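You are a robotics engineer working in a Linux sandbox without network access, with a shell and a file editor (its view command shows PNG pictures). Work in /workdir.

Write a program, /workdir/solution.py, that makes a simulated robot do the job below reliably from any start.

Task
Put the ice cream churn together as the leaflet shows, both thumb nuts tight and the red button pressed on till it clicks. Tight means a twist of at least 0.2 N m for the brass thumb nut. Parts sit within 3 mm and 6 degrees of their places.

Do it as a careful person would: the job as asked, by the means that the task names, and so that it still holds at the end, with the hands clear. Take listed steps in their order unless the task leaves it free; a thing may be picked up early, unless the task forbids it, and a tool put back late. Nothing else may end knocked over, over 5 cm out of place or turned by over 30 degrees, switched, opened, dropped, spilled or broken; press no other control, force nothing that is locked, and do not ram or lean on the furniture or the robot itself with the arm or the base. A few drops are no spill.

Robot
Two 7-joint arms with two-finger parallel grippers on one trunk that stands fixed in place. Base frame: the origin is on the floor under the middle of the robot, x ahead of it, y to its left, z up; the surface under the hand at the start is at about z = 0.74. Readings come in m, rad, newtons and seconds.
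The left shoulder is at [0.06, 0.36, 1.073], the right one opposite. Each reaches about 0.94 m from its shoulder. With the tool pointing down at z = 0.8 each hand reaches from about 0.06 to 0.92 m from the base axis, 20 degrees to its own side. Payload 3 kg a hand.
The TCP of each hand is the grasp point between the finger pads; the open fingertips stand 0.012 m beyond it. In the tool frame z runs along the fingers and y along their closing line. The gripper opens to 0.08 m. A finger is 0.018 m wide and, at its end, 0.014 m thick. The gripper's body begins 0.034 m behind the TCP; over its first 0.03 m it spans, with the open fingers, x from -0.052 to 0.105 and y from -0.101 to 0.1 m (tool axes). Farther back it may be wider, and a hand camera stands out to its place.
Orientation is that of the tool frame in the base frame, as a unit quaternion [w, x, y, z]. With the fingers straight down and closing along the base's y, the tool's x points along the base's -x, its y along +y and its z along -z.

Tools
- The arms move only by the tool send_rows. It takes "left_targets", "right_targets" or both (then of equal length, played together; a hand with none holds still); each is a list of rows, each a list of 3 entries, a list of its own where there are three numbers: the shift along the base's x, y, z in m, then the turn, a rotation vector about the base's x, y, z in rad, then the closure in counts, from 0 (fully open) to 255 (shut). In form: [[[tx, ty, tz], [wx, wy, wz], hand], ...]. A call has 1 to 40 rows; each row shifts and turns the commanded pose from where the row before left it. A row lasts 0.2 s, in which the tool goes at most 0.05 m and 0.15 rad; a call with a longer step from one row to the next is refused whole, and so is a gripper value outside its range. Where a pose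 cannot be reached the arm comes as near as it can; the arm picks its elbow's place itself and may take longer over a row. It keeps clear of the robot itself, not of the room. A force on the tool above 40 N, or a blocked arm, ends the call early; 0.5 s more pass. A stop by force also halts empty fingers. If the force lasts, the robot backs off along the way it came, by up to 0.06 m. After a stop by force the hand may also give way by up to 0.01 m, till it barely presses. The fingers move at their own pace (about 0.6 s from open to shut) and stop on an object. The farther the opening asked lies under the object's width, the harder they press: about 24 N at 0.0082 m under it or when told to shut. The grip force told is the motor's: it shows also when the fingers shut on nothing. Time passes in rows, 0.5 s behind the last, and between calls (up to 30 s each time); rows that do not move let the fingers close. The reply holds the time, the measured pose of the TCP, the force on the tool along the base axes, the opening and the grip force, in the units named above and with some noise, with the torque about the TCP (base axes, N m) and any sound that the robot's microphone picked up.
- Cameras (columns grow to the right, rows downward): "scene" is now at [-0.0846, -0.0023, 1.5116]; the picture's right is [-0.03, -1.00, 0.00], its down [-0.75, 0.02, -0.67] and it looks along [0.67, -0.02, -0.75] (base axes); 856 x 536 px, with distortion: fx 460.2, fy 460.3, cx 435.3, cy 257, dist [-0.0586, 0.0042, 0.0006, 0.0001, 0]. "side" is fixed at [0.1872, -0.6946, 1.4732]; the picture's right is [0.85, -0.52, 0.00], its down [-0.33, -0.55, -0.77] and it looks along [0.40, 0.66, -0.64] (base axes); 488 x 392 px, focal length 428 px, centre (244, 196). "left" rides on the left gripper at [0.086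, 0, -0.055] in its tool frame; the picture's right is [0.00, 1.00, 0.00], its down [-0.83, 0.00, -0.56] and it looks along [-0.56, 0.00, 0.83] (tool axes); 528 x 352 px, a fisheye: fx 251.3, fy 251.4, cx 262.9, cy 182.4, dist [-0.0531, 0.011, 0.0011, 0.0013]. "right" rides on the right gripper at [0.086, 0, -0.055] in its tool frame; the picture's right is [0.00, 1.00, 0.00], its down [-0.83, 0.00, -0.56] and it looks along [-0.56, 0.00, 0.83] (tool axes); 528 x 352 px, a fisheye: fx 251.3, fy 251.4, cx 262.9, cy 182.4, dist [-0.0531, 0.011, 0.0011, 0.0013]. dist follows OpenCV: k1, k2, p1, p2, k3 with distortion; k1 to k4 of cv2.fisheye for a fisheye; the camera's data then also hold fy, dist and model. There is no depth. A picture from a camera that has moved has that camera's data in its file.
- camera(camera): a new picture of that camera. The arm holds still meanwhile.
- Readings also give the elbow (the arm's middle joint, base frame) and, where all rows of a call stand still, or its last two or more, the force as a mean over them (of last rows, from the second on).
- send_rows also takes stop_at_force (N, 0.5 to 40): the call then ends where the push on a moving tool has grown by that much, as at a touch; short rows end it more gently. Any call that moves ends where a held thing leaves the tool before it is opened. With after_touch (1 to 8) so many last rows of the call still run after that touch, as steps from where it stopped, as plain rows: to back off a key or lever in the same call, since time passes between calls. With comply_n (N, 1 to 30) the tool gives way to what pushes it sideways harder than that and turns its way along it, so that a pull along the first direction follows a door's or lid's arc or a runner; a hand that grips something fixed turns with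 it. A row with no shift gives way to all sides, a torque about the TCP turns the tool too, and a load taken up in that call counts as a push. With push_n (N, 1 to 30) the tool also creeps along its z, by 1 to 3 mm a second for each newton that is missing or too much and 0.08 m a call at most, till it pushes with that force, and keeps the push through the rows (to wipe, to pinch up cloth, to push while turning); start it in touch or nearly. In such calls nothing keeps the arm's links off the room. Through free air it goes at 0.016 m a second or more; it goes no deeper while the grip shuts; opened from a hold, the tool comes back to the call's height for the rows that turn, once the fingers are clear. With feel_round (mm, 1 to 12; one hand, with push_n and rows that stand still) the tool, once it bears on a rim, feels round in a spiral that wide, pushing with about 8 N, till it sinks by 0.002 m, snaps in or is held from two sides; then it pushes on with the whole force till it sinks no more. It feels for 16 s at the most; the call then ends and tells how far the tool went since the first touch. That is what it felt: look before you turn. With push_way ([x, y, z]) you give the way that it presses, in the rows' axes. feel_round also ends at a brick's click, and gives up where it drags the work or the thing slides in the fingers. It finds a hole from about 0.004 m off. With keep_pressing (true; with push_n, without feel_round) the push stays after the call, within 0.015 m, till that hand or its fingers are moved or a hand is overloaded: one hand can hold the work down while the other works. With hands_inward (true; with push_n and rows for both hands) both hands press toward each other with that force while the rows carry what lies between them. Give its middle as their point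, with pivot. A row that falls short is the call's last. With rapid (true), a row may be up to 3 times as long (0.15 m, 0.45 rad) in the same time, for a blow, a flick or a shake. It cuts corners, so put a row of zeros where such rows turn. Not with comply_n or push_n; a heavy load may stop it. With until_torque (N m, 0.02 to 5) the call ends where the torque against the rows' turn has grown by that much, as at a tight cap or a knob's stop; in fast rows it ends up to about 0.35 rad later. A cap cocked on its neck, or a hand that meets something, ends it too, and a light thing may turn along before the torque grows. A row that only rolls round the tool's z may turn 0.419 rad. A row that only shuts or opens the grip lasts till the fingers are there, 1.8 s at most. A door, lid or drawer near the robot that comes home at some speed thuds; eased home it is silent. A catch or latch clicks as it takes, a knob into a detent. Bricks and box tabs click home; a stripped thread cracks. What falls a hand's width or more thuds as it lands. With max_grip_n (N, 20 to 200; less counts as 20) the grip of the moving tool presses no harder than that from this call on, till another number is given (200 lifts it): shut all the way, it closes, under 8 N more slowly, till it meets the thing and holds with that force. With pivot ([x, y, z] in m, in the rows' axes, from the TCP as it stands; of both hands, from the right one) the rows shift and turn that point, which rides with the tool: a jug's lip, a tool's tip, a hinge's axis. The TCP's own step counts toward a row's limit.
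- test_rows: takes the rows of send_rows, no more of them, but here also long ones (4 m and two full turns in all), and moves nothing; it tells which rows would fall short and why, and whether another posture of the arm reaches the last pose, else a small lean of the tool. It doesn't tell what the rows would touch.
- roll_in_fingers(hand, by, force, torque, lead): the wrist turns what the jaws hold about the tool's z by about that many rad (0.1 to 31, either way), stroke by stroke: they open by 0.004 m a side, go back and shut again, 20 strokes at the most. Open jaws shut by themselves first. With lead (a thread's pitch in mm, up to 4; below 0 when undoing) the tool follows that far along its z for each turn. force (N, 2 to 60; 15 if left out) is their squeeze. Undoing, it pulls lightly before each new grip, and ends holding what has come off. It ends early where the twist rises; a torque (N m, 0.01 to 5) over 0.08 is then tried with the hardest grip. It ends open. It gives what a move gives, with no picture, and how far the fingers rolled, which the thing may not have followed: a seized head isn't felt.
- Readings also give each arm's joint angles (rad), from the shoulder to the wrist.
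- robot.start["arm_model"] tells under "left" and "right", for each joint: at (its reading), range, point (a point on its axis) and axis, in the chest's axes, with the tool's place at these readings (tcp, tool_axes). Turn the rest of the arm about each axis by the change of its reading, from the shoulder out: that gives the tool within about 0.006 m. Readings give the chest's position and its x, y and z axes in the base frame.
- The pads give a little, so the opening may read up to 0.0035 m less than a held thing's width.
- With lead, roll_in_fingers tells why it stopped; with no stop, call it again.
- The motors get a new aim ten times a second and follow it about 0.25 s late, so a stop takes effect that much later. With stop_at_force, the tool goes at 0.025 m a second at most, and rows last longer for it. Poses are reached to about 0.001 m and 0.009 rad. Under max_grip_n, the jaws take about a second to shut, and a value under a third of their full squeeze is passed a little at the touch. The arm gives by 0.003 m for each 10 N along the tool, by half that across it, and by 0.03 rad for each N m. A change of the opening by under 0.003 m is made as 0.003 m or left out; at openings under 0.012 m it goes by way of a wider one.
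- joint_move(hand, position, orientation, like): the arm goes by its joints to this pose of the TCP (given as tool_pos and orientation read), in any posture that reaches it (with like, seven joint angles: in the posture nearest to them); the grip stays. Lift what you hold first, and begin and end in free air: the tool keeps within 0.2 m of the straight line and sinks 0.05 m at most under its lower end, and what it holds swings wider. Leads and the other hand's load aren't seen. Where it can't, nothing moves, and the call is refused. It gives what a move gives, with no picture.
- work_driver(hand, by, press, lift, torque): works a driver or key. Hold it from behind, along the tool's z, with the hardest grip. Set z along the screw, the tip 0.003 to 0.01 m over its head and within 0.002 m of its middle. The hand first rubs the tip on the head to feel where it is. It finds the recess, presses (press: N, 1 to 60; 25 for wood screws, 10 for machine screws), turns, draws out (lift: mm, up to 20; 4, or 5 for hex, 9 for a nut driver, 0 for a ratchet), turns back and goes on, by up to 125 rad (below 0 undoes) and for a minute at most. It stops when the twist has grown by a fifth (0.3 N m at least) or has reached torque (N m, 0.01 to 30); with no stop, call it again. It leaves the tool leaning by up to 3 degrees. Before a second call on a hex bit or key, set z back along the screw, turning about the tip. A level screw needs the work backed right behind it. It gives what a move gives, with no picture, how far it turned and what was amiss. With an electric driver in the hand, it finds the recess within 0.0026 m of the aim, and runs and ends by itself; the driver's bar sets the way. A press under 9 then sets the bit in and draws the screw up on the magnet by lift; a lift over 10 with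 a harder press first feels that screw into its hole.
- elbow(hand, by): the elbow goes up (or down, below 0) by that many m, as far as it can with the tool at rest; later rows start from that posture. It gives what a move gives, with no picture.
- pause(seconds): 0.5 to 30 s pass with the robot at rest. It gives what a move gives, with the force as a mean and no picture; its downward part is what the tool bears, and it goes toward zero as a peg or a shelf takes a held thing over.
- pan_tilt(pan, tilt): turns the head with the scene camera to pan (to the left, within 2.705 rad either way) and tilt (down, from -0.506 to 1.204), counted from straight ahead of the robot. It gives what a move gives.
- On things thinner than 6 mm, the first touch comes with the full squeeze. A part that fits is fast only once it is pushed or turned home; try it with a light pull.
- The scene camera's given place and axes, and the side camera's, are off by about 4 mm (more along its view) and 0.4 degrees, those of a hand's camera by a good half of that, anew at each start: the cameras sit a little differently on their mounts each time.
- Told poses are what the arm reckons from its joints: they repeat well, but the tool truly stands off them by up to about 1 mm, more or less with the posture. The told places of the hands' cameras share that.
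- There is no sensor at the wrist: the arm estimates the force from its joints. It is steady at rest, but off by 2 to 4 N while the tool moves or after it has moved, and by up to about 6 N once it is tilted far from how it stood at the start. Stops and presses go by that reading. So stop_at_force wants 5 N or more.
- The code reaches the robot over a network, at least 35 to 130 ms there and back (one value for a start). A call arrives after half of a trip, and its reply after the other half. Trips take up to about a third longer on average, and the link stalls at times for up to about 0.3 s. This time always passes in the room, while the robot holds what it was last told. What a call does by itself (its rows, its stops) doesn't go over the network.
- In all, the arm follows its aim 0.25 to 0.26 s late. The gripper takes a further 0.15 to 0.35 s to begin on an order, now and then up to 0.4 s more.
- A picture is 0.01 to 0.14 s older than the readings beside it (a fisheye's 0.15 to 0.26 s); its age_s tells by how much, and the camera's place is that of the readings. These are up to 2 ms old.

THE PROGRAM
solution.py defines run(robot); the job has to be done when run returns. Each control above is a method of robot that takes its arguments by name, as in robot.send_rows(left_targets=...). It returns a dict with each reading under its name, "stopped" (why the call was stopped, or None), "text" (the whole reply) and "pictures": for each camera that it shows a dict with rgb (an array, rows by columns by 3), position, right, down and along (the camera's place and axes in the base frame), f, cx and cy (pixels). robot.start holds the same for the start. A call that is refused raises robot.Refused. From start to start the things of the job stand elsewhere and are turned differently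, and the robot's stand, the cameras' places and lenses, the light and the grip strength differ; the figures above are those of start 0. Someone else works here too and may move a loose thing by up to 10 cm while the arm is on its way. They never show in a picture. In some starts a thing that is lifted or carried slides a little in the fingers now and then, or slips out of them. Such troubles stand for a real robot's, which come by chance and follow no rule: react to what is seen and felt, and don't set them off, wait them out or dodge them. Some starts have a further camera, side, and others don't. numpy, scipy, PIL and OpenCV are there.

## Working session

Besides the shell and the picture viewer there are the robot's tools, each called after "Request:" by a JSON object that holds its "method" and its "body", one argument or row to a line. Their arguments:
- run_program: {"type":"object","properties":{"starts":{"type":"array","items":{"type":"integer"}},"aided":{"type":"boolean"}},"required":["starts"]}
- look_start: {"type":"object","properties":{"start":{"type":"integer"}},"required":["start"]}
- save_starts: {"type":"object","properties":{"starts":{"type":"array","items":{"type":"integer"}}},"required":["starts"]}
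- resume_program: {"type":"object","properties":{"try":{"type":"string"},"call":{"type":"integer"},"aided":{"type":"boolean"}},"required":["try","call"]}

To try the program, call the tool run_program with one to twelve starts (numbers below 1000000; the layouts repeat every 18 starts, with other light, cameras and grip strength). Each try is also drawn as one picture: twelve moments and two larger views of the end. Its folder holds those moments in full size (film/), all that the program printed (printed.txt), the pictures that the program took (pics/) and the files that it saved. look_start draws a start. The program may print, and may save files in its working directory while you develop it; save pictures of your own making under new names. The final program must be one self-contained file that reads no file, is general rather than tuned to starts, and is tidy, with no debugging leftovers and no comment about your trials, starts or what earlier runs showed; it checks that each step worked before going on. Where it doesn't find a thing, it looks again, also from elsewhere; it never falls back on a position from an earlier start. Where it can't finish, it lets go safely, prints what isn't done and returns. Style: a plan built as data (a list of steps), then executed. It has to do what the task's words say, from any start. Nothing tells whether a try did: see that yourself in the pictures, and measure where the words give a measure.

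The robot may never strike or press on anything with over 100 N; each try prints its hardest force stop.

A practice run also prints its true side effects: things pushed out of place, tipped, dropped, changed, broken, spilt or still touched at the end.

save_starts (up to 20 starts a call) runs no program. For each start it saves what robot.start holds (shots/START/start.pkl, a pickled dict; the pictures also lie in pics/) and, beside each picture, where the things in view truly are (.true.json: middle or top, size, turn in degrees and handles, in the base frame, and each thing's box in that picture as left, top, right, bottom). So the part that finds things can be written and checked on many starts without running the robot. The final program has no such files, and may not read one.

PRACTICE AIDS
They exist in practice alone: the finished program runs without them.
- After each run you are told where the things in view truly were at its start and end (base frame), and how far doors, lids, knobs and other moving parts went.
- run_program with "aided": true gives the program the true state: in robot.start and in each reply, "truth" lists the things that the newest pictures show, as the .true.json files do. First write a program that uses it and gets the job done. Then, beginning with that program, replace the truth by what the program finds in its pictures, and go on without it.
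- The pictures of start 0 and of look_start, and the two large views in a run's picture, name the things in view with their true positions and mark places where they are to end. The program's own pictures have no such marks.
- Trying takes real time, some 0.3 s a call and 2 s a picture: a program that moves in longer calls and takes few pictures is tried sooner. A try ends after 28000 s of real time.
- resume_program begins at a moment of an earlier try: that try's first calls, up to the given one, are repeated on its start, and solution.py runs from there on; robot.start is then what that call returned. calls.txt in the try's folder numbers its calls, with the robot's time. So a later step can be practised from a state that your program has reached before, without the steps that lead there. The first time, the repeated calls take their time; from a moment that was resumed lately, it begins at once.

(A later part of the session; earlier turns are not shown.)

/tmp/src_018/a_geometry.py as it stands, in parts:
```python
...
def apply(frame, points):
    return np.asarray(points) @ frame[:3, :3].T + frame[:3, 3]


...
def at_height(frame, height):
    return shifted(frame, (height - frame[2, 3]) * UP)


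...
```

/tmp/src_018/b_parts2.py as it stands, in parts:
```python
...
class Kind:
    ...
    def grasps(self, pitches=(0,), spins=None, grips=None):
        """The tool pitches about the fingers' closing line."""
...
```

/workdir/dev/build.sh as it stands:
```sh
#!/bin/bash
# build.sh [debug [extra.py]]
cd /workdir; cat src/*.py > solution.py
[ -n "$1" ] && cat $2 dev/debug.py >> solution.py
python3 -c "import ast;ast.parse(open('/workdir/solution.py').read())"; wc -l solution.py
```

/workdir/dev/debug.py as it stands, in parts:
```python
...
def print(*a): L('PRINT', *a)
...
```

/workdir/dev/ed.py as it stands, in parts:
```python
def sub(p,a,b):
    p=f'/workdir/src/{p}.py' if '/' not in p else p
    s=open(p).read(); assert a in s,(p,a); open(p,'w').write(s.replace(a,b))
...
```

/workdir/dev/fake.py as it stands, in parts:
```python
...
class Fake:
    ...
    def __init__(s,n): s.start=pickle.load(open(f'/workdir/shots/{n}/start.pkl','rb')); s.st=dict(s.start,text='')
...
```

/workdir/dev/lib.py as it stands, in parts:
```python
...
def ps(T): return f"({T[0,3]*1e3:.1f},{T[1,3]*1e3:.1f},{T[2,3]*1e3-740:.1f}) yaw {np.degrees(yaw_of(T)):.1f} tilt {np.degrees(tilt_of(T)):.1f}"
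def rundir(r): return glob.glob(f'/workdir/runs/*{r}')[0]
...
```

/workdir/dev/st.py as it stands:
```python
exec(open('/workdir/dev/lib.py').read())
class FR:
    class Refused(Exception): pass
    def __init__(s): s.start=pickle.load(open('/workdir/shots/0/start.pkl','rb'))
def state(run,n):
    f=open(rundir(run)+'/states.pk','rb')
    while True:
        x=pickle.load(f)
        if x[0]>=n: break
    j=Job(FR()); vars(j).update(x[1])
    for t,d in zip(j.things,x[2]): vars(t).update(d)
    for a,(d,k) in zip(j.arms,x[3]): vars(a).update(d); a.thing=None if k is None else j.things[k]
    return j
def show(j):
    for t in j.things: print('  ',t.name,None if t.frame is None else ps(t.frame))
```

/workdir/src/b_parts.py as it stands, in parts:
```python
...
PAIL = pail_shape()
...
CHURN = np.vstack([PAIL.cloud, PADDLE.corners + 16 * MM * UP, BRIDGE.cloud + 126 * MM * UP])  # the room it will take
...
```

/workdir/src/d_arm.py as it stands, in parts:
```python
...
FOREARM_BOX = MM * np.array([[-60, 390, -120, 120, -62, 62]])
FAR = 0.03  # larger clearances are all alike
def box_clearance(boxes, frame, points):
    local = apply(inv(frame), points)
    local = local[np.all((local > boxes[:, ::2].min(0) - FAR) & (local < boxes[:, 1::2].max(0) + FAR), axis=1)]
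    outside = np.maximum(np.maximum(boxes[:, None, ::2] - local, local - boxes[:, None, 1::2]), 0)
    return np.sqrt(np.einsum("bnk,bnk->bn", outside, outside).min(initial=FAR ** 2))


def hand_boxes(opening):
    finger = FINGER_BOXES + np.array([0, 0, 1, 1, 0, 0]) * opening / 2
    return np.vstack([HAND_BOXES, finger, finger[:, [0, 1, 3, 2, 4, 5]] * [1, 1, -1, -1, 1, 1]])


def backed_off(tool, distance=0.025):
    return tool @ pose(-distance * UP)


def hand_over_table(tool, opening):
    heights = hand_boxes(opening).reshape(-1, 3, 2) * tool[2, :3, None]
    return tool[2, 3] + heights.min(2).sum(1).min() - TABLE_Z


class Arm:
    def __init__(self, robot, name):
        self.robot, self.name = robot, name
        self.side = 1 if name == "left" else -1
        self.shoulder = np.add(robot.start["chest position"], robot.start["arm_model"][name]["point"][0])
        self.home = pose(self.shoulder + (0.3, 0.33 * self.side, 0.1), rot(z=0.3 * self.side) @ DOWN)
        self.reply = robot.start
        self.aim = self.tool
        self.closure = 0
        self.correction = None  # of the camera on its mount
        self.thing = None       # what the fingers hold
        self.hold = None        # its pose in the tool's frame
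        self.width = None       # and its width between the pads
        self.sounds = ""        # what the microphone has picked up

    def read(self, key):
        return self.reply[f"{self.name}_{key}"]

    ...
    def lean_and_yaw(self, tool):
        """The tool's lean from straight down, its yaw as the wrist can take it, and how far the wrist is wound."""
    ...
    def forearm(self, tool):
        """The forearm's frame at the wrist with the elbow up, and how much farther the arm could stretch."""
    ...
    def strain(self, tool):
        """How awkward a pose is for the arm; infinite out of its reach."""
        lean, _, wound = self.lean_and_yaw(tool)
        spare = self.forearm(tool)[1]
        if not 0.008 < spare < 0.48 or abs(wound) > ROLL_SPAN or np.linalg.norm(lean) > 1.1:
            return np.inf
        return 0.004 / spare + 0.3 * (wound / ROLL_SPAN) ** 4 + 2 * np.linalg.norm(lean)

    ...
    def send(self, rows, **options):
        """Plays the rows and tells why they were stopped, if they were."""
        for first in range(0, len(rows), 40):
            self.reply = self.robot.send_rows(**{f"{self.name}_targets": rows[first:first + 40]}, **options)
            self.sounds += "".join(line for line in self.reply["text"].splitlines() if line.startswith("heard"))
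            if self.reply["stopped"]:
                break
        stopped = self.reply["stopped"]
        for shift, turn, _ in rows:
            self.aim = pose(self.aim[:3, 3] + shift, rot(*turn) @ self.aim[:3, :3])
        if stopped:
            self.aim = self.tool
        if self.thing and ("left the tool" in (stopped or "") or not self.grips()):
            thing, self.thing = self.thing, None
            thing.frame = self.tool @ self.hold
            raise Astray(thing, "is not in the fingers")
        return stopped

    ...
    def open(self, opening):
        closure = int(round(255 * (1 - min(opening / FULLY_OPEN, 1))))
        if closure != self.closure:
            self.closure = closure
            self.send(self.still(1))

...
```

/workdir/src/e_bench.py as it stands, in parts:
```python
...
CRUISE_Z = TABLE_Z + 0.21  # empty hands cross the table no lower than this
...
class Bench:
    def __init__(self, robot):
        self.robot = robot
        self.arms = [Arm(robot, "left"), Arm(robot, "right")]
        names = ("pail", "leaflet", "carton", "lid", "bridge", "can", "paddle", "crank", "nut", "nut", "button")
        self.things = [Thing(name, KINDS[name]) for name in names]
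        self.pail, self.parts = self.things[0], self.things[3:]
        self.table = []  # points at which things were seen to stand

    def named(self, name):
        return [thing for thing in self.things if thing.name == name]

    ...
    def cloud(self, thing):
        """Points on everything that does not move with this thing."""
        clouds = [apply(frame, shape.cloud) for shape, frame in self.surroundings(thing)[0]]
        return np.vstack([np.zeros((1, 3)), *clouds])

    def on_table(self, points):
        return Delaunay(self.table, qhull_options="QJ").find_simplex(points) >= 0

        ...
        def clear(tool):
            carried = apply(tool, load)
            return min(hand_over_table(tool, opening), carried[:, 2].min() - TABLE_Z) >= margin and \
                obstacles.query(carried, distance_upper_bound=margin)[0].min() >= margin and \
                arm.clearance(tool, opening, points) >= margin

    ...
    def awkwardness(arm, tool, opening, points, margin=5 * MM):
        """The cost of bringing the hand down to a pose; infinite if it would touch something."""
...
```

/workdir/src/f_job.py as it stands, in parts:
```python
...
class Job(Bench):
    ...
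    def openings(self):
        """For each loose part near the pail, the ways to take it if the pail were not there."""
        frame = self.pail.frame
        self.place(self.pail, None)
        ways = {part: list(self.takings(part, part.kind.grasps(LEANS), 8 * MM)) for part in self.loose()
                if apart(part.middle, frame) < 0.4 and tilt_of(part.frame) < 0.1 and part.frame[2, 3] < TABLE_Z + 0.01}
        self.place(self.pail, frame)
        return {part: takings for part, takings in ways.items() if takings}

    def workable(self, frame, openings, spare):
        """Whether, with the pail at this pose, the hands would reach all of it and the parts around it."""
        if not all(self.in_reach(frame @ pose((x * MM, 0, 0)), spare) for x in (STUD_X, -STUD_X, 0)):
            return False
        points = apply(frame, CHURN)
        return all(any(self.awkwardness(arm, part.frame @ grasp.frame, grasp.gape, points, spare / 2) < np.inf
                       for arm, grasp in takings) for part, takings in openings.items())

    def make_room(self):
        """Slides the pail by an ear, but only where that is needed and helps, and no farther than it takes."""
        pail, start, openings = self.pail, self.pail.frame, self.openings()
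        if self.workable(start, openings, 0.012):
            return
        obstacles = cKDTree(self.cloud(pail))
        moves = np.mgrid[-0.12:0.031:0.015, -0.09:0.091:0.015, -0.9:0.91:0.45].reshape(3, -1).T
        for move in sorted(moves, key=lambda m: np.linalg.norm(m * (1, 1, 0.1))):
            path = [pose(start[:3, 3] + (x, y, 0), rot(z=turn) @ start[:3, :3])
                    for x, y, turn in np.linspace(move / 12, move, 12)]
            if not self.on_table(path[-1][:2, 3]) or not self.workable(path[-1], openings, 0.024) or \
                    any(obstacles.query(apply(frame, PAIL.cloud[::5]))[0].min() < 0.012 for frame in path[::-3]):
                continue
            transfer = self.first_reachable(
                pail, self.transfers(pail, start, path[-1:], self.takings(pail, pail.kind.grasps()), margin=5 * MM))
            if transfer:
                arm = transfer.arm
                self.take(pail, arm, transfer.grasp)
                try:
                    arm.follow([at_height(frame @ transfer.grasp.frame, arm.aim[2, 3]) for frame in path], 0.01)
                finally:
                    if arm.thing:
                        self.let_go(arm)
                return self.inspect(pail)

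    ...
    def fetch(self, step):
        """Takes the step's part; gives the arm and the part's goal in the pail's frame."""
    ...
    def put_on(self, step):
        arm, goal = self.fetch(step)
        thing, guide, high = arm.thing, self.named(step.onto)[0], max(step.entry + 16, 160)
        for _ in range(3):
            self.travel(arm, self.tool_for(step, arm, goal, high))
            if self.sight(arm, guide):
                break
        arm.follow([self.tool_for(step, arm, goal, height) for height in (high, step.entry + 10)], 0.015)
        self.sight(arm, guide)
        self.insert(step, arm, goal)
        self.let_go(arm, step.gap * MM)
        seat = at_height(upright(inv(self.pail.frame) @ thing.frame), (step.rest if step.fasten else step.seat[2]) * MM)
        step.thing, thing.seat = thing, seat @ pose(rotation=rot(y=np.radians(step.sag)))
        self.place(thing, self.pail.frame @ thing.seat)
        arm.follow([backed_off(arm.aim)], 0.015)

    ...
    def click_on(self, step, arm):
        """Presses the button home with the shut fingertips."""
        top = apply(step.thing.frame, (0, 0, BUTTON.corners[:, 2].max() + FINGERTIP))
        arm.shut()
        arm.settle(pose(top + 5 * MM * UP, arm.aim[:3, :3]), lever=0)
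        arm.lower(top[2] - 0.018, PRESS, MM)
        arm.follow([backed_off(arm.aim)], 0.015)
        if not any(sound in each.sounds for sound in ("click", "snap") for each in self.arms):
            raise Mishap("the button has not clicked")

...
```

```bash
cd /workdir && cut -c1-260 runs/019_start2/log.txt | grep -v "fit\|TRUE" | head -30
```

```text
#376  first_reachable>make_way_for>park {right: 22} t=668.0 (359.9,-690.0,432.8) F[1.8,0.7,-1.4] Tz0.07 o=48.6 g=0.1 q7=0.8,-1.1,-1.0,2.1,-0.9,1.8,0.2 
#377 elbow make_way_for>park>raise_elbow {hand: right,by: 0.3} t=670.2 (360.1,-689.4,433.3) F[1.3,-0.1,-0.8] Tz0.03 o=48.6 g=0.1 q7=-0.3,-0.4,-0.4,2.2,-0.2,1.3,-0.4 right hand out of reach, approached as far as the arm can: row 1
#378 test_rows fetch>first_reachable>can_follow {right: 7} every row is in reach
#379  fetch>take>travel {right: 21} t=675.3 (475.2,-250.3,53.9) F[1.2,-1.0,0.3] Tz-0.03 o=48.6 g=0.1 q7=0.3,0.3,-0.0,2.6,0.0,0.3,-0.7 
#380  travel>_o>open {right: 1} t=676.5 (475.4,-250.1,53.9) F[1.9,-1.3,-0.2] Tz-0.02 o=79.5 g=0.1 q7=0.3,0.3,-0.0,2.6,0.0,0.3,-0.7 
#381 camera fetch>take>look {camera: right} 
#382  take>_o>open {right: 1} t=678.0 (475.4,-250.1,53.9) F[1.9,-1.3,-0.2] Tz-0.02 o=48.6 g=0.0 q7=0.3,0.3,-0.0,2.6,0.0,0.3,-0.7 
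#383  put_on>fetch>take {right: 3} t=679.2 (474.2,-250.0,39.2) F[1.0,0.1,-0.2] Tz-0.04 o=48.6 g=0.0 q7=0.3,0.3,-0.0,2.6,0.0,0.2,-0.7 
#384 camera fetch>take>look {camera: right} 
#385  fetch>take>settle {right: 4} t=680.8 (474.4,-249.8,13.9) F[2.2,0.3,-0.1] Tz0.14 o=48.6 g=0.0 q7=0.3,0.4,-0.0,2.6,0.0,0.2,-0.7 
#386  fetch>take>shut {right: 1,max_grip_n: 200} t=682.6 (474.4,-249.7,13.9) F[2.2,0.4,-0.1] Tz0.13 o=24.6 g=33.2 q7=0.3,0.4,-0.0,2.6,0.0,0.2,-0.7 
#387  put_on>fetch>take {right: 1} t=683.5 (474.4,-249.7,13.9) F[2.1,0.4,-0.2] Tz0.14 o=24.6 g=32.9 q7=0.3,0.4,-0.0,2.6,0.0,0.2,-0.7 
#388 camera fetch>take>look {camera: right} 
#389  put_on>travel {right: 36} t=691.6 (550.4,85.1,208.0) F[2.3,-0.1,-0.5] Tz0.04 o=24.6 g=32.8 q7=0.4,0.5,0.4,1.7,-0.2,1.0,-1.8 
#390 camera put_on>sight>look {camera: right} 
#391  put_on {right: 3} t=693.5 (551.0,87.9,202.2) F[2.0,0.0,-0.1] Tz0.07 o=24.6 g=33.3 q7=0.4,0.5,0.4,1.7,-0.3,0.9,-1.8 
#392 camera put_on>sight>look {camera: right} 
#393  put_on>insert>settle {right: 2} t=695.2 (551.2,88.1,194.5) F[2.7,0.3,-1.4] Tz0.01 o=24.6 g=33.3 q7=0.4,0.5,0.4,1.7,-0.3,0.9,-1.8 
#394  put_on>insert>settle {right: 4} t=696.6 (549.8,88.1,195.1) F[1.9,-0.8,-0.9] Tz0.05 o=24.6 g=33.2 q7=0.4,0.5,0.4,1.7,-0.3,0.9,-1.8 
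#395  put_on>insert>settle {right: 4} t=698.1 (549.8,88.0,195.6) F[2.1,-0.2,-1.6] Tz-0.06 o=24.6 g=33.3 q7=0.4,0.5,0.4,1.7,-0.3,0.9,-1.8 
#396  put_on>insert>lower {right: 22,stop_at_force: 7.0} t=703.1 (549.6,87.7,165.9) F[1.9,0.6,1.0] Tz0.01 o=24.6 g=32.9 q7=0.4,0.6,0.4,1.7,-0.3,0.9,-1.8 
#397  let_go>_o>open {right: 1} t=704.4 (549.5,87.8,164.8) F[2.1,0.0,-1.2] Tz0.02 o=36.6 g=0.0 q7=0.4,0.6,0.4,1.7,-0.3,0.9,-1.8 
#398  put_on {right: 3} t=705.6 (550.0,87.4,189.4) F[1.8,-0.1,-1.1] Tz-0.03 o=36.6 g=0.1 q7=0.4,0.5,0.4,1.7,-0.3,0.9,-1.8 
#399  confirm>look_at>travel {right: 4} t=707.1 (552.2,87.3,213.8) F[2.2,0.6,-1.1] Tz-0.04 o=36.6 g=0.0 q7=0.4,0.5,0.4,1.7,-0.2,1.0,-1.9 
#400  travel>_o>open {right: 1} t=708.9 (552.2,87.3,213.9) F[2.1,0.6,-1.0] Tz-0.04 o=80.0 g=0.0 q7=0.4,0.5,0.4,1.7,-0.2,1.0,-1.9 
#401 camera confirm>look_at>look {camera: right} 
PRINT SEATED crank [ -0.1   -0.55 152.74] 0.82
END cpu 2.527691194
```

```bash
cd /workdir && cat > /tmp/t.py <<'E'
exec(open('/workdir/dev/st.py').read())
import time
j=state('018_start16',8)
nut=j.named('nut')[1]; arm=j.arms[0]
pts=apply(j.pail.frame,CHURN)
P=j.cloud(nut)
for lean in (0,-7,7,-15,15,-22,22,-30,30,-45,45):
    out=[]
    for g in nut.kind.grasps((lean,)):
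        T=nut.frame@g.frame
        over=backed_off(T)
        for a in j.arms:
            st=max(a.strain(T),a.strain(at_height(over,CRUISE_Z)))
            if st<np.inf:
                out.append((a.name[0],int(np.degrees(a.lean_and_yaw(T)[1])),int(a.forearm(T)[1]*1e3),int(box_clearance(hand_boxes(g.gape),T,pts)*1e3),int(box_clearance(FOREARM_BOX,a.forearm(T)[0],pts)*1e3),int(hand_over_table(T,g.gape)*1e3), round(j.awkwardness(a,T,g.gape,P,.002),2)))
    print(lean,out)
print(arm.forearm(nut.frame@nut.kind.grasps()[0].frame)[1])
E
python3 /tmp/t.py
```

```text
0 []
-7 []
7 []
-15 []
15 []
-22 [('l', -20, 8, 0, 0, 4, inf)]
22 [('l', -200, 8, 0, 0, 4, inf)]
-30 [('l', -5, 21, 0, 0, 3, inf), ('l', 9, 15, 0, 0, 3, inf), ('l', -50, 12, 0, 0, 3, inf), ('l', -35, 20, 0, 0, 3, inf), ('l', -20, 23, 0, 0, 3, inf)]
30 [('l', -215, 20, 0, 0, 4, inf), ('l', -200, 23, 0, 0, 4, inf), ('l', -185, 21, 0, 0, 4, inf), ('l', -170, 15, 0, 0, 4, inf)]
-45 [('l', -5, 36, 0, 0, -26, inf), ('l', 9, 31, 0, 0, -26, inf), ('l', 24, 17, 0, 0, -26, inf), ('l', -65, 12, 0, 0, -26, inf), ('l', -50, 28, 0, 0, -26, inf), ('l', -35, 36, 0, 0, -26, inf), ('l', -20, 37, 0, 0, -26, inf)]
45 [('l', -215, 36, 0, 0, 3, inf), ('l', -200, 37, 0, 0, 3, inf), ('l', -185, 36, 0, 0, 3, inf), ('l', -170, 31, 0, 0, 3, inf), ('l', -155, 17, 0, 0, 3, inf)]
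-0.05645225437534729
```

```bash
cd /workdir && cat dev/ed.py; python3 - <<'E'
exec(open('/workdir/dev/ed.py').read())
import re
p='/workdir/src/f_job.py'
s=open(p).read()
s=s.replace('''        return {part: takings for part, takings in ways.items() if takings}
''','''        return {part: ways[part] for part in sorted(ways, key=lambda part: len(ways[part])) if ways[part]}
''')
s=s.replace('''the ways to take it if the pail were not there."""''','''the ways to take it if the pail were not there; the hardest first."""''')
s=s.replace("np.mgrid[-0.12:0.031:0.015, -0.09:0.091:0.015, -0.9:0.91:0.45]","np.mgrid[-0.24:0.05:0.02, -0.26:0.27:0.02, -0.9:0.91:0.45]")
s=s.replace('''            if not self.on_table(path[-1][:2, 3]) or not self.workable(path[-1], openings, 0.024) or \\
                    any(obstacles.query(apply(frame, PAIL.cloud[::5]))[0].min() < 0.012 for frame in path[::-3]):
                continue
''','''            room = (obstacles.query(apply(frame, PAIL.cloud[::5]), distance_upper_bound=FAR)[0].min() for frame in path)
            if not (self.on_table(path[-1][:2, 3]) and all(gap > 0.012 for gap in room)
                    and self.workable(path[-1], openings, 0.024)):
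                continue
''')
open(p,'w').write(s)
E
cat > /tmp/t.py <<'E'
exec(open('/workdir/dev/st.py').read())
import time
for s in map(int,sys.argv[1:]):
    n=int([l for l in open(rundir(f'018_start{s}')+'/log.txt') if 'test_rows' in l][0].split()[0][1:])
    j=state(f'018_start{s}',n-1); t=time.process_time(); o=j.openings(); t1=time.process_time()-t
    class Done(Exception): pass
    def fr(th,tr):
        if tr: raise Done(ps(j.pail.frame)+' -> '+ps(tr[0].goal))
    j.first_reachable=fr
    try: j.make_room(); r=j.workable(j.pail.frame,o,.012)
    except Done as e: r=e
    print(s,r,'%.1f %.1f'%(t1,time.process_time()-t),[(p.name,len(w)) for p,w in o.items() if not j.workable(j.pail.frame,{p:w},.012)])
E
nproc; for s in 16 7 12 13; do python3 /tmp/t.py $s & done; wait
```

```text
def sub(p,a,b):
    p=f'/workdir/src/{p}.py' if '/' not in p else p
    s=open(p).read(); assert a in s,(p,a); open(p,'w').write(s.replace(a,b))
def cut(p,a,b,new):
    p=f'/workdir/src/{p}.py' if '/' not in p else p
    s=open(p).read(); i=s.index(a); j=s.index(b,i+1) if b else len(s); open(p,'w').write(s[:i]+new+s[j:])
2
12 (768.9,-2.8,0.0) yaw 101.5 tilt 0.0 -> (748.9,-22.8,0.0) yaw 101.5 tilt 0.0 3.2 6.9 [('paddle', 4), ('nut', 51), ('bridge', 85), ('crank', 101), ('nut', 131), ('button', 131), ('can', 521)]
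7 (588.9,35.7,0.0) yaw 6.7 tilt 0.0 -> (568.9,-24.3,0.0) yaw 6.7 tilt 0.0 2.4 12.6 [('nut', 27)]
13 (781.2,-40.5,0.0) yaw 4.5 tilt 0.0 -> (701.2,-80.5,0.0) yaw -21.3 tilt 0.0 3.6 11.8 [('paddle', 48), ('button', 84), ('lid', 90), ('bridge', 92), ('nut', 100), ('nut', 123), ('crank', 188), ('can', 429)]
16 (738.1,152.3,0.0) yaw 90.0 tilt 0.0 -> (718.1,-47.7,0.0) yaw 115.7 tilt 0.0 3.2 23.8 [('nut', 13)]
```

View /workdir/runs/018_start13/film.png

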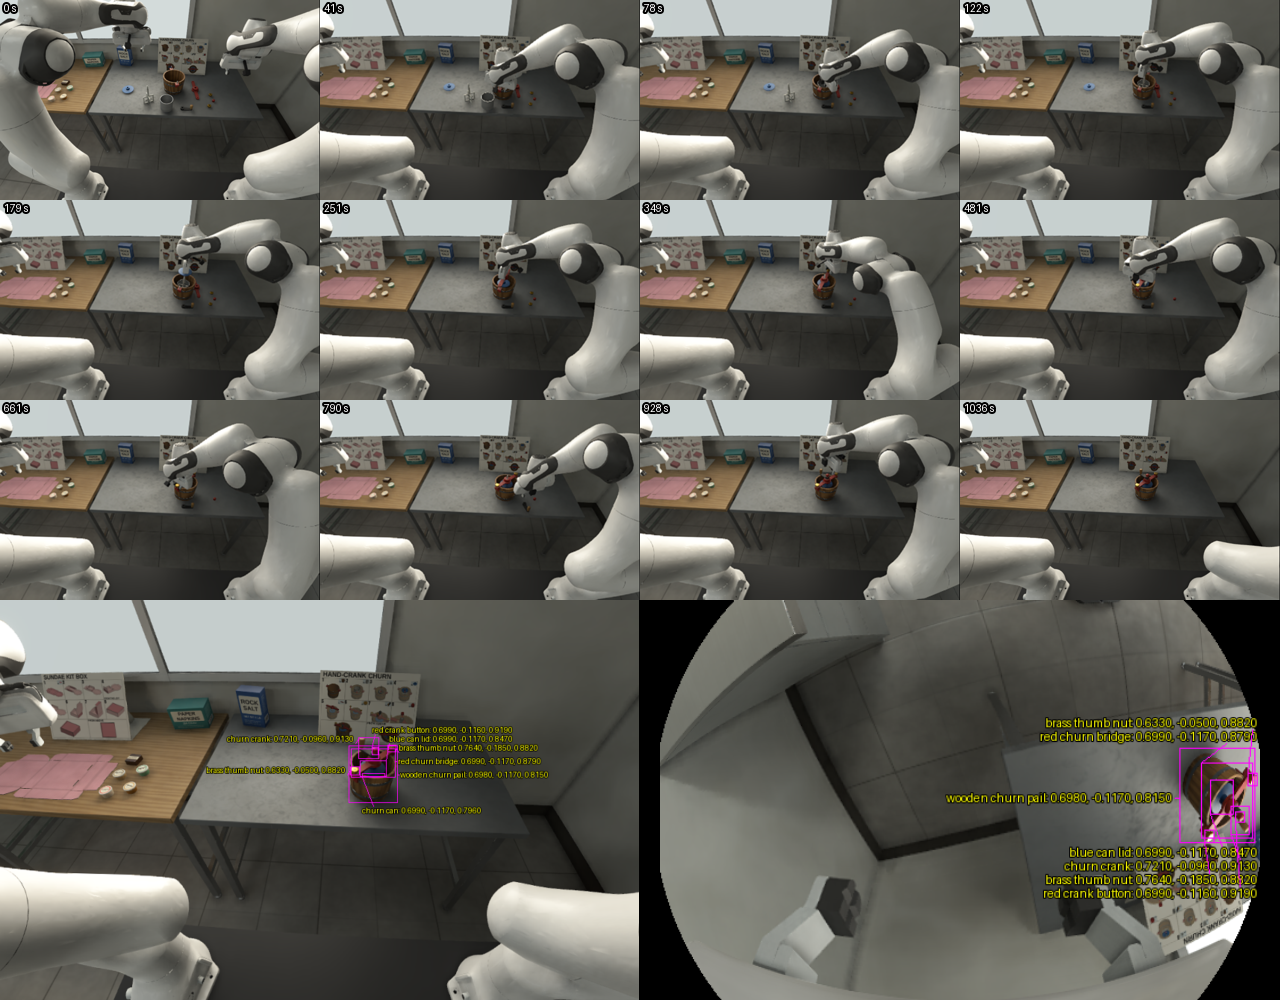

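```bash
cd /workdir && python3 - <<'E'
exec(open('/workdir/dev/ed.py').read())
sub('d_arm','''    def __init__(self, robot, name):
        self.robot, self.name = robot, name
''','''    def __init__(self, robot, name, sounds):
        self.robot, self.name, self.sounds = robot, name, sounds
''')
sub('d_arm','''        self.sounds = ""        # what the microphone has picked up
''','')
sub('d_arm','''self.sounds += "".join(line for line in self.reply["text"].splitlines() if line.startswith("heard"))''','''self.sounds.extend(line for line in self.reply["text"].splitlines() if line.startswith("heard"))''')
sub('e_bench','''        self.arms = [Arm(robot, "left"), Arm(robot, "right")]
''','''        self.sounds = []  # what the microphone has picked up
        self.arms = [Arm(robot, name, self.sounds) for name in ("left", "right")]
''')
sub('f_job','''        arm, goal = self.fetch(step)
''','''        arm, goal = self.fetch(step)
        self.sounds.clear()
''')
sub('f_job','''if not any(sound in each.sounds for sound in ("click", "snap") for each in self.arms):''','''if not any("click" in sound or "snap" in sound for sound in self.sounds):''')
E
dev/build.sh debug; timeout 100 python3 dev/fake.py 2; grep -E "PRINT|Error|END" /tmp/fk/log.txt | head; cat dev/fake.py dev/sm.py
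```

```text
1634 solution.py
PRINT can: the can is not in the fingers
PRINT can: the can is not in the fingers
PRINT can: the can is not in the fingers
PRINT can: the can is not in the fingers
PRINT can: the can is not in the fingers
PRINT can: the can is not in the fingers
PRINT can: the can is not in the fingers
PRINT can: the can is not in the fingers
# smoke test: perfect kinematic robot that only has the start pictures
import sys,os,pickle,numpy as np
from scipy.spatial.transform import Rotation as Ro
os.makedirs('/tmp/fk',exist_ok=True); os.chdir('/tmp/fk')
class Fake:
    class Refused(Exception): pass
    def __init__(s,n): s.start=pickle.load(open(f'/workdir/shots/{n}/start.pkl','rb')); s.st=dict(s.start,text='')
    def send_rows(s,**k):
        for h in ('left','right'):
            for d,w,g in k.get(h+'_targets',[]):
                assert np.linalg.norm(d)<=.05 and np.linalg.norm(w)<=.15,(d,w)
                s.st[h+'_tool_pos']=list(np.add(s.st[h+'_tool_pos'],d)); s.st[h+'_orientation']=list(np.roll((Ro.from_rotvec(w)*Ro.from_quat(np.roll(s.st[h+'_orientation'],-1))).as_quat(),1)); s.st[h+'_opening']=.08*(1-g/255)
        return dict(s.st)
    def camera(s,camera): return dict(text='',pictures={camera:s.start['pictures'][camera]})
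    def __getattr__(s,n): return lambda **k:dict(s.st)
import runpy; runpy.run_path('/workdir/solution.py')['run'](Fake(int(sys.argv[1])))
# sm.py NNN : one-line summaries of a batch
import sys,glob,re
for d in sorted(glob.glob(f'/workdir/runs/{sys.argv[1]}_*'),key=lambda d:int(d.split('start')[1])):
    out=[];n=0;pecks=0;tw=[]
    for l in open(d+'/log.txt'):
        m=re.match(r'#(\d+)',l); n=int(m[1]) if m else n
        if re.search(r'insert \{',l): pecks+=1
        if re.search(r'set_down>lower',l): out.append('relay')
        if re.search(r'make_room \{',l): out.append(f'SLIDE@{n}')
        if ' elbow ' in l: out.append('elb')
        if 'heard' in l: out.append(re.search(r'heard: ([^|\n]*)',l)[1].strip())
        if l.startswith('PRINT TWIST'): tw.append(l.split()[2:]); continue
        if l.startswith('PRINT SEATED'):
            v=re.findall(r'-?\d+\.?\d*(?:e[-+]\d+)?',l); out.append(l.split()[2][:3]+(f' p{pecks}' if pecks else '')+(' '+','.join('%.1f'%float(x) for x in v[:3])+' q'+v[-1][1:] if len(sys.argv)>2 else '')+(f' T@{tw[-1][0]}:'+','.join(t[1].replace('0.','.') for t in tw if abs(float(t[1]))>.07) if tw else '')); pecks=0; tw=[]
        elif l.startswith('PRINT'): out.append(f'!{n} '+l[6:].strip().replace('the ','')+(f' p{pecks}' if pecks else '')); pecks=0
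        elif re.match(r'\S*(Error|Exit|Refused|Mishap)',l): out.append(f'!!{n} '+l.strip()[:150]+(f' p{pecks}' if pecks else ''))
        elif l.startswith('END'): out.append('cpu%d'%float(l.split()[-1]))
    print(d.split('start')[1]+':','; '.join(out))
```

Request:
{"method": "run_program", "body": {
  "starts": [0,2,6,7,8,9,10,11,12,15,16,17],
  "aided": true
}}

```text
start 0: the program ran to its end; ended at 942 s after 500 calls; force stops 0; side effects: none; picture: runs/020_start0/film.png
truly, at the start (base frame, m): wooden churn pail middle [0.604, -0.009, 0.815], turned -93.0 degrees; churn can middle [0.448, 0.176, 0.784], turned -94.0 degrees; churn paddle middle [0.594, 0.167, 0.821], turned 4.0 degrees; blue can lid middle [0.662, 0.321, 0.754], turned 48.0 degrees; red churn bridge middle [0.555, -0.365, 0.753], turned 122.0 degrees; churn crank middle [0.419, -0.337, 0.762], turned 84.0 degrees; brass thumb nut middle [0.749, -0.109, 0.748], turned 43.0 degrees; brass thumb nut middle [0.602, -0.207, 0.748], turned -104.0 degrees; red crank button middle [0.469, 0.01, 0.748], turned -49.0 degrees; churn leaflet middle [0.901, 0.127, 0.873], turned -86.0 degrees
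truly, at the end (base frame, m): wooden churn pail middle [0.585, -0.011, 0.815], turned -113.0 degrees; churn can middle [0.584, -0.012, 0.796], turned -115.0 degrees; churn paddle middle [0.585, -0.012, 0.837], turned -23.0 degrees; blue can lid middle [0.585, -0.012, 0.847], turned 23.0 degrees; red churn bridge middle [0.585, -0.011, 0.879], turned 67.0 degrees; churn crank middle [0.557, -0.001, 0.913], turned 157.0 degrees; brass thumb nut middle [0.622, 0.075, 0.882], turned 173.0 degrees; brass thumb nut middle [0.548, -0.098, 0.882], turned -125.0 degrees; red crank button middle [0.585, -0.012, 0.919], turned -53.0 degrees

start 2: the program ran to its end; ended at 698 s after 394 calls; force stops 0; side effects: none; picture: runs/020_start2/film.png
truly, at the start (base frame, m): wooden churn pail middle [0.566, 0.086, 0.815], turned -94.0 degrees; churn can middle [0.464, 0.297, 0.784], turned -48.0 degrees; churn paddle middle [0.667, 0.284, 0.821], turned -123.0 degrees; blue can lid middle [0.497, 0.525, 0.754], turned -145.0 degrees; red churn bridge middle [0.653, -0.288, 0.753], turned -18.0 degrees; churn crank middle [0.466, -0.355, 0.762], turned 54.0 degrees; brass thumb nut middle [0.674, -0.132, 0.748], turned -59.0 degrees; brass thumb nut middle [0.39, 0.148, 0.748], turned -142.0 degrees; red crank button middle [0.458, -0.126, 0.748], turned 89.0 degrees; churn leaflet middle [0.854, 0.147, 0.873], turned -93.0 degrees
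truly, at the end (base frame, m): wooden churn pail middle [0.564, 0.085, 0.815], turned -97.0 degrees; churn can middle [0.564, 0.085, 0.796], turned -57.0 degrees; churn paddle middle [0.563, 0.086, 0.837], turned -97.0 degrees; blue can lid middle [0.563, 0.085, 0.847], turned -151.0 degrees; red churn bridge middle [0.563, 0.085, 0.879], turned -97.0 degrees; churn crank middle [0.593, 0.081, 0.913], turned -7.0 degrees; brass thumb nut middle [0.553, -0.008, 0.882], turned -76.0 degrees; brass thumb nut middle [0.575, 0.179, 0.882], turned 145.0 degrees; red crank button middle [0.563, 0.086, 0.92], turned 85.0 degrees

start 6: the program ran to its end; ended at 718 s after 426 calls; force stops 0; side effects: none; picture: runs/020_start6/film.png
truly, at the start (base frame, m): wooden churn pail middle [0.665, 0.132, 0.815], turned 90.0 degrees; churn can middle [0.673, 0.334, 0.784], turned -14.0 degrees; churn paddle middle [0.82, 0.281, 0.821], turned -1.0 degrees; blue can lid middle [0.687, 0.537, 0.754], turned -128.0 degrees; red churn bridge middle [0.77, -0.06, 0.753], turned -1.0 degrees; churn crank middle [0.564, -0.172, 0.762], turned -86.0 degrees; brass thumb nut middle [0.76, -0.144, 0.748], turned -108.0 degrees; brass thumb nut middle [0.53, 0.032, 0.748], turned -137.0 degrees; red crank button middle [0.589, -0.281, 0.748], turned 169.0 degrees
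truly, at the end (base frame, m): wooden churn pail middle [0.662, 0.131, 0.815], turned 85.0 degrees; churn can middle [0.663, 0.131, 0.796], turned -24.0 degrees; churn paddle middle [0.662, 0.131, 0.837], turned -3.0 degrees; blue can lid middle [0.663, 0.13, 0.847], turned -126.0 degrees; red churn bridge middle [0.662, 0.131, 0.879], turned -95.0 degrees; churn crank middle [0.692, 0.129, 0.913], turned -3.0 degrees; brass thumb nut middle [0.654, 0.037, 0.882], turned -136.0 degrees; brass thumb nut middle [0.67, 0.225, 0.882], turned 178.0 degrees; red crank button middle [0.662, 0.131, 0.92], turned 162.0 degrees

start 7: the program ran to its end; ended at 876 s after 512 calls; force stops 0; side effects: none; picture: runs/020_start7/film.png
truly, at the start (base frame, m): wooden churn pail middle [0.589, 0.035, 0.815], turned -173.0 degrees; churn can middle [0.752, 0.419, 0.784], turned -54.0 degrees; churn paddle middle [0.791, 0.184, 0.821], turned -69.0 degrees; blue can lid middle [0.504, 0.416, 0.754], turned -26.0 degrees; red churn bridge middle [0.84, -0.191, 0.753], turned -5.0 degrees; churn crank middle [0.745, -0.009, 0.762], turned 89.0 degrees; brass thumb nut middle [0.575, 0.219, 0.748], turned -133.0 degrees; brass thumb nut middle [0.736, 0.098, 0.748], turned 174.0 degrees; red crank button middle [0.558, -0.186, 0.748], turned 46.0 degrees
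truly, at the end (base frame, m): wooden churn pail middle [0.571, -0.024, 0.815], turned 178.0 degrees; churn can middle [0.571, -0.024, 0.796], turned -54.0 degrees; churn paddle middle [0.572, -0.025, 0.837], turned -92.0 degrees; blue can lid middle [0.572, -0.025, 0.847], turned -29.0 degrees; red churn bridge middle [0.571, -0.024, 0.879], turned -2.0 degrees; churn crank middle [0.573, 0.005, 0.913], turned 89.0 degrees; brass thumb nut middle [0.477, -0.02, 0.882], turned -166.0 degrees; brass thumb nut middle [0.664, -0.027, 0.882], turned 137.0 degrees; red crank button middle [0.572, -0.025, 0.919], turned 59.0 degrees

start 8: the program ran to its end; ended at 781 s after 455 calls; force stops 0; side effects: none; picture: runs/020_start8/film.png
truly, at the start (base frame, m): wooden churn pail middle [0.71, 0.098, 0.815], turned 88.0 degrees; churn can middle [0.489, 0.428, 0.784], turned 107.0 degrees; churn paddle middle [0.737, 0.272, 0.821], turned 98.0 degrees; blue can lid middle [0.731, 0.469, 0.754], turned -39.0 degrees; red churn bridge middle [0.715, -0.213, 0.753], turned 50.0 degrees; churn crank middle [0.573, -0.165, 0.762], turned 105.0 degrees; brass thumb nut middle [0.507, -0.312, 0.748], turned -74.0 degrees; brass thumb nut middle [0.454, 0.083, 0.748], turned -140.0 degrees; red crank button middle [0.541, -0.016, 0.748], turned 131.0 degrees; churn leaflet middle [0.944, 0.088, 0.873], turned -88.0 degrees
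truly, at the end (base frame, m): wooden churn pail middle [0.707, 0.097, 0.815], turned 83.0 degrees; churn can middle [0.708, 0.096, 0.796], turned 92.0 degrees; churn paddle middle [0.707, 0.096, 0.837], turned 84.0 degrees; blue can lid middle [0.708, 0.096, 0.847], turned -48.0 degrees; red churn bridge middle [0.708, 0.097, 0.879], turned 83.0 degrees; churn crank middle [0.737, 0.092, 0.913], turned -6.0 degrees; brass thumb nut middle [0.695, 0.004, 0.882], turned -94.0 degrees; brass thumb nut middle [0.72, 0.19, 0.882], turned -169.0 degrees; red crank button middle [0.707, 0.096, 0.919], turned 140.0 degrees

start 9: the program ran to its end; ended at 757 s after 442 calls; force stops 0; side effects: none; picture: runs/020_start9/film.png
truly, at the start (base frame, m): wooden churn pail middle [0.617, 0.068, 0.815], turned -63.0 degrees; churn can middle [0.524, 0.287, 0.784], turned 84.0 degrees; churn paddle middle [0.429, 0.155, 0.821], turned -95.0 degrees; blue can lid middle [0.686, 0.48, 0.754], turned 4.0 degrees; red churn bridge middle [0.662, -0.289, 0.753], turned -4.0 degrees; churn crank middle [0.615, -0.142, 0.762], turned -31.0 degrees; brass thumb nut middle [0.513, -0.117, 0.748], turned 87.0 degrees; brass thumb nut middle [0.462, -0.327, 0.748], turned 89.0 degrees; red crank button middle [0.503, -0.173, 0.748], turned 56.0 degrees; churn leaflet middle [0.884, 0.151, 0.873], turned -80.0 degrees
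truly, at the end (base frame, m): wooden churn pail middle [0.616, 0.068, 0.815], turned -69.0 degrees; churn can middle [0.617, 0.067, 0.796], turned 78.0 degrees; churn paddle middle [0.617, 0.068, 0.837], turned -70.0 degrees; blue can lid middle [0.617, 0.067, 0.847], turned -5.0 degrees; red churn bridge middle [0.616, 0.068, 0.879], turned -69.0 degrees; churn crank middle [0.645, 0.077, 0.913], turned 20.0 degrees; brass thumb nut middle [0.582, 0.155, 0.882], turned 74.0 degrees; brass thumb nut middle [0.651, -0.02, 0.882], turned 41.0 degrees; red crank button middle [0.617, 0.068, 0.919], turned 47.0 degrees

start 10: the program ran to its end; ended at 805 s after 463 calls; force stops 0; side effects: none; picture: runs/020_start10/film.png
truly, at the start (base frame, m): wooden churn pail middle [0.661, 0.165, 0.815], turned -101.0 degrees; churn can middle [0.48, 0.099, 0.784], turned -117.0 degrees; churn paddle middle [0.739, 0.405, 0.821], turned 134.0 degrees; blue can lid middle [0.562, 0.446, 0.754], turned 78.0 degrees; red churn bridge middle [0.713, -0.129, 0.753], turned -83.0 degrees; churn crank middle [0.542, 0.334, 0.762], turned -172.0 degrees; brass thumb nut middle [0.792, -0.11, 0.748], turned -159.0 degrees; brass thumb nut middle [0.588, -0.026, 0.748], turned 131.0 degrees; red crank button middle [0.564, -0.151, 0.748], turned 49.0 degrees
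truly, at the end (base frame, m): wooden churn pail middle [0.657, 0.167, 0.815], turned -114.0 degrees; churn can middle [0.657, 0.166, 0.796], turned -135.0 degrees; churn paddle middle [0.657, 0.166, 0.837], turned 156.0 degrees; blue can lid middle [0.657, 0.167, 0.847], turned 63.0 degrees; red churn bridge middle [0.658, 0.167, 0.879], turned -114.0 degrees; churn crank middle [0.685, 0.155, 0.913], turned -24.0 degrees; brass thumb nut middle [0.696, 0.252, 0.882], turned 159.0 degrees; brass thumb nut middle [0.618, 0.081, 0.882], turned 96.0 degrees; red crank button middle [0.657, 0.166, 0.919], turned 54.0 degrees

start 11: the program ran to its end; ended at 761 s after 450 calls; force stops 0; side effects: none; picture: runs/020_start11/film.png
truly, at the start (base frame, m): wooden churn pail middle [0.526, 0.059, 0.815], turned -88.0 degrees; churn can middle [0.425, 0.28, 0.784], turned -164.0 degrees; churn paddle middle [0.622, 0.305, 0.821], turned 8.0 degrees; blue can lid middle [0.536, 0.5, 0.754], turned -121.0 degrees; red churn bridge middle [0.632, -0.253, 0.753], turned 14.0 degrees; churn crank middle [0.408, -0.151, 0.762], turned -8.0 degrees; brass thumb nut middle [0.652, 0.005, 0.748], turned -57.0 degrees; brass thumb nut middle [0.56, -0.117, 0.748], turned -178.0 degrees; red crank button middle [0.353, -0.05, 0.748], turned -39.0 degrees
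truly, at the end (base frame, m): wooden churn pail middle [0.523, 0.061, 0.815], turned -95.0 degrees; churn can middle [0.524, 0.06, 0.796], turned -167.0 degrees; churn paddle middle [0.523, 0.06, 0.837], turned -5.0 degrees; blue can lid middle [0.524, 0.06, 0.847], turned -127.0 degrees; red churn bridge middle [0.524, 0.06, 0.879], turned 85.0 degrees; churn crank middle [0.553, 0.057, 0.913], turned -5.0 degrees; brass thumb nut middle [0.532, 0.154, 0.882], turned -47.0 degrees; brass thumb nut middle [0.515, -0.033, 0.882], turned 163.0 degrees; red crank button middle [0.523, 0.06, 0.92], turned -43.0 degrees

start 12: the program ran to its end; ended at 891 s after 512 calls; force stops 0; side effects: none; picture: runs/020_start12/film.png
truly, at the start (base frame, m): wooden churn pail middle [0.771, -0.002, 0.815], turned 101.0 degrees; churn can middle [0.59, 0.084, 0.784], turned 112.0 degrees; churn paddle middle [0.912, 0.349, 0.821], turned -117.0 degrees; blue can lid middle [0.639, 0.461, 0.754], turned 11.0 degrees; red churn bridge middle [0.785, -0.342, 0.753], turned -9.0 degrees; churn crank middle [0.756, -0.222, 0.762], turned -118.0 degrees; brass thumb nut middle [0.549, -0.011, 0.748], turned 167.0 degrees; brass thumb nut middle [0.637, -0.203, 0.748], turned -44.0 degrees; red crank button middle [0.628, -0.071, 0.748], turned -163.0 degrees
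truly, at the end (base frame, m): wooden churn pail middle [0.742, -0.029, 0.815], turned 90.0 degrees; churn can middle [0.742, -0.028, 0.796], turned 93.0 degrees; churn paddle middle [0.741, -0.028, 0.837], turned -91.0 degrees; blue can lid middle [0.741, -0.028, 0.847], turned 2.0 degrees; red churn bridge middle [0.741, -0.029, 0.879], turned -90.0 degrees; churn crank middle [0.771, -0.027, 0.913], turned -1.0 degrees; brass thumb nut middle [0.743, 0.065, 0.882], turned 96.0 degrees; brass thumb nut middle [0.742, -0.123, 0.882], turned -87.0 degrees; red crank button middle [0.741, -0.028, 0.92], turned -162.0 degrees

start 15: the program ran to its end; ended at 746 s after 439 calls; force stops 0; side effects: none; picture: runs/020_start15/film.png
truly, at the start (base frame, m): wooden churn pail middle [0.675, 0.081, 0.815], turned -145.0 degrees; churn can middle [0.468, 0.14, 0.784], turned -2.0 degrees; churn paddle middle [0.747, 0.293, 0.821], turned -176.0 degrees; blue can lid middle [0.565, 0.398, 0.754], turned 8.0 degrees; red churn bridge middle [0.714, -0.258, 0.753], turned 79.0 degrees; churn crank middle [0.548, -0.243, 0.762], turned -140.0 degrees; brass thumb nut middle [0.445, -0.022, 0.748], turned -100.0 degrees; brass thumb nut middle [0.57, -0.115, 0.748], turned 157.0 degrees; red crank button middle [0.581, -0.342, 0.748], turned -176.0 degrees
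truly, at the end (base frame, m): wooden churn pail middle [0.674, 0.081, 0.815], turned -153.0 degrees; churn can middle [0.673, 0.081, 0.796], turned 0.0 degrees; churn paddle middle [0.674, 0.082, 0.837], turned -153.0 degrees; blue can lid middle [0.674, 0.082, 0.847], turned 9.0 degrees; red churn bridge middle [0.674, 0.081, 0.879], turned 27.0 degrees; churn crank middle [0.688, 0.056, 0.913], turned -63.0 degrees; brass thumb nut middle [0.59, 0.038, 0.882], turned -132.0 degrees; brass thumb nut middle [0.757, 0.124, 0.882], turned 131.0 degrees; red crank button middle [0.674, 0.082, 0.919], turned -178.0 degrees

start 16: the program ran to its end; ended at 174 s after 76 calls; force stops 0; side effects: none; picture: runs/020_start16/film.png
truly, at the start (base frame, m): wooden churn pail middle [0.74, 0.15, 0.815], turned -90.0 degrees; churn can middle [0.643, 0.395, 0.784], turned 115.0 degrees; churn paddle middle [0.818, 0.357, 0.821], turned -38.0 degrees; blue can lid middle [0.831, 0.502, 0.754], turned -102.0 degrees; red churn bridge middle [0.558, -0.135, 0.753], turned 89.0 degrees; churn crank middle [0.582, 0.097, 0.762], turned -35.0 degrees; brass thumb nut middle [0.876, 0.091, 0.748], turned -14.0 degrees; brass thumb nut middle [0.59, 0.178, 0.748], turned 158.0 degrees; red crank button middle [0.632, -0.179, 0.748], turned 35.0 degrees
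truly, at the end (base frame, m): wooden churn pail middle [0.739, -0.052, 0.815], turned -64.0 degrees; churn can middle [0.739, -0.052, 0.796], turned 115.0 degrees; churn paddle middle [0.818, 0.357, 0.821], turned -38.0 degrees; blue can lid middle [0.831, 0.502, 0.754], turned -102.0 degrees; red churn bridge middle [0.558, -0.135, 0.753], turned 89.0 degrees; churn crank middle [0.582, 0.097, 0.762], turned -35.0 degrees; brass thumb nut middle [0.876, 0.091, 0.748], turned -14.0 degrees; brass thumb nut middle [0.59, 0.178, 0.748], turned 158.0 degrees; red crank button middle [0.632, -0.179, 0.748], turned 35.0 degrees

start 17: the program ran to its end; ended at 767 s after 452 calls; force stops 0; side effects: none; picture: runs/020_start17/film.png
truly, at the start (base frame, m): wooden churn pail middle [0.524, 0.123, 0.815], turned 0.0 degrees; churn can middle [0.425, 0.304, 0.784], turned 62.0 degrees; churn paddle middle [0.628, 0.313, 0.821], turned 46.0 degrees; blue can lid middle [0.47, 0.461, 0.754], turned 56.0 degrees; red churn bridge middle [0.565, -0.261, 0.753], turned 76.0 degrees; churn crank middle [0.415, -0.117, 0.762], turned -9.0 degrees; brass thumb nut middle [0.68, 0.091, 0.748], turned 153.0 degrees; brass thumb nut middle [0.385, -0.182, 0.748], turned -76.0 degrees; red crank button middle [0.488, -0.094, 0.748], turned -131.0 degrees
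truly, at the end (base frame, m): wooden churn pail middle [0.525, 0.125, 0.815], turned -6.0 degrees; churn can middle [0.526, 0.125, 0.796], turned 127.0 degrees; churn paddle middle [0.526, 0.125, 0.837], turned -6.0 degrees; blue can lid middle [0.526, 0.125, 0.847], turned 47.0 degrees; red churn bridge middle [0.526, 0.124, 0.879], turned -6.0 degrees; churn crank middle [0.524, 0.095, 0.913], turned -96.0 degrees; brass thumb nut middle [0.619, 0.115, 0.882], turned 132.0 degrees; brass thumb nut middle [0.432, 0.135, 0.882], turned -107.0 degrees; red crank button middle [0.526, 0.125, 0.919], turned -139.0 degrees
```

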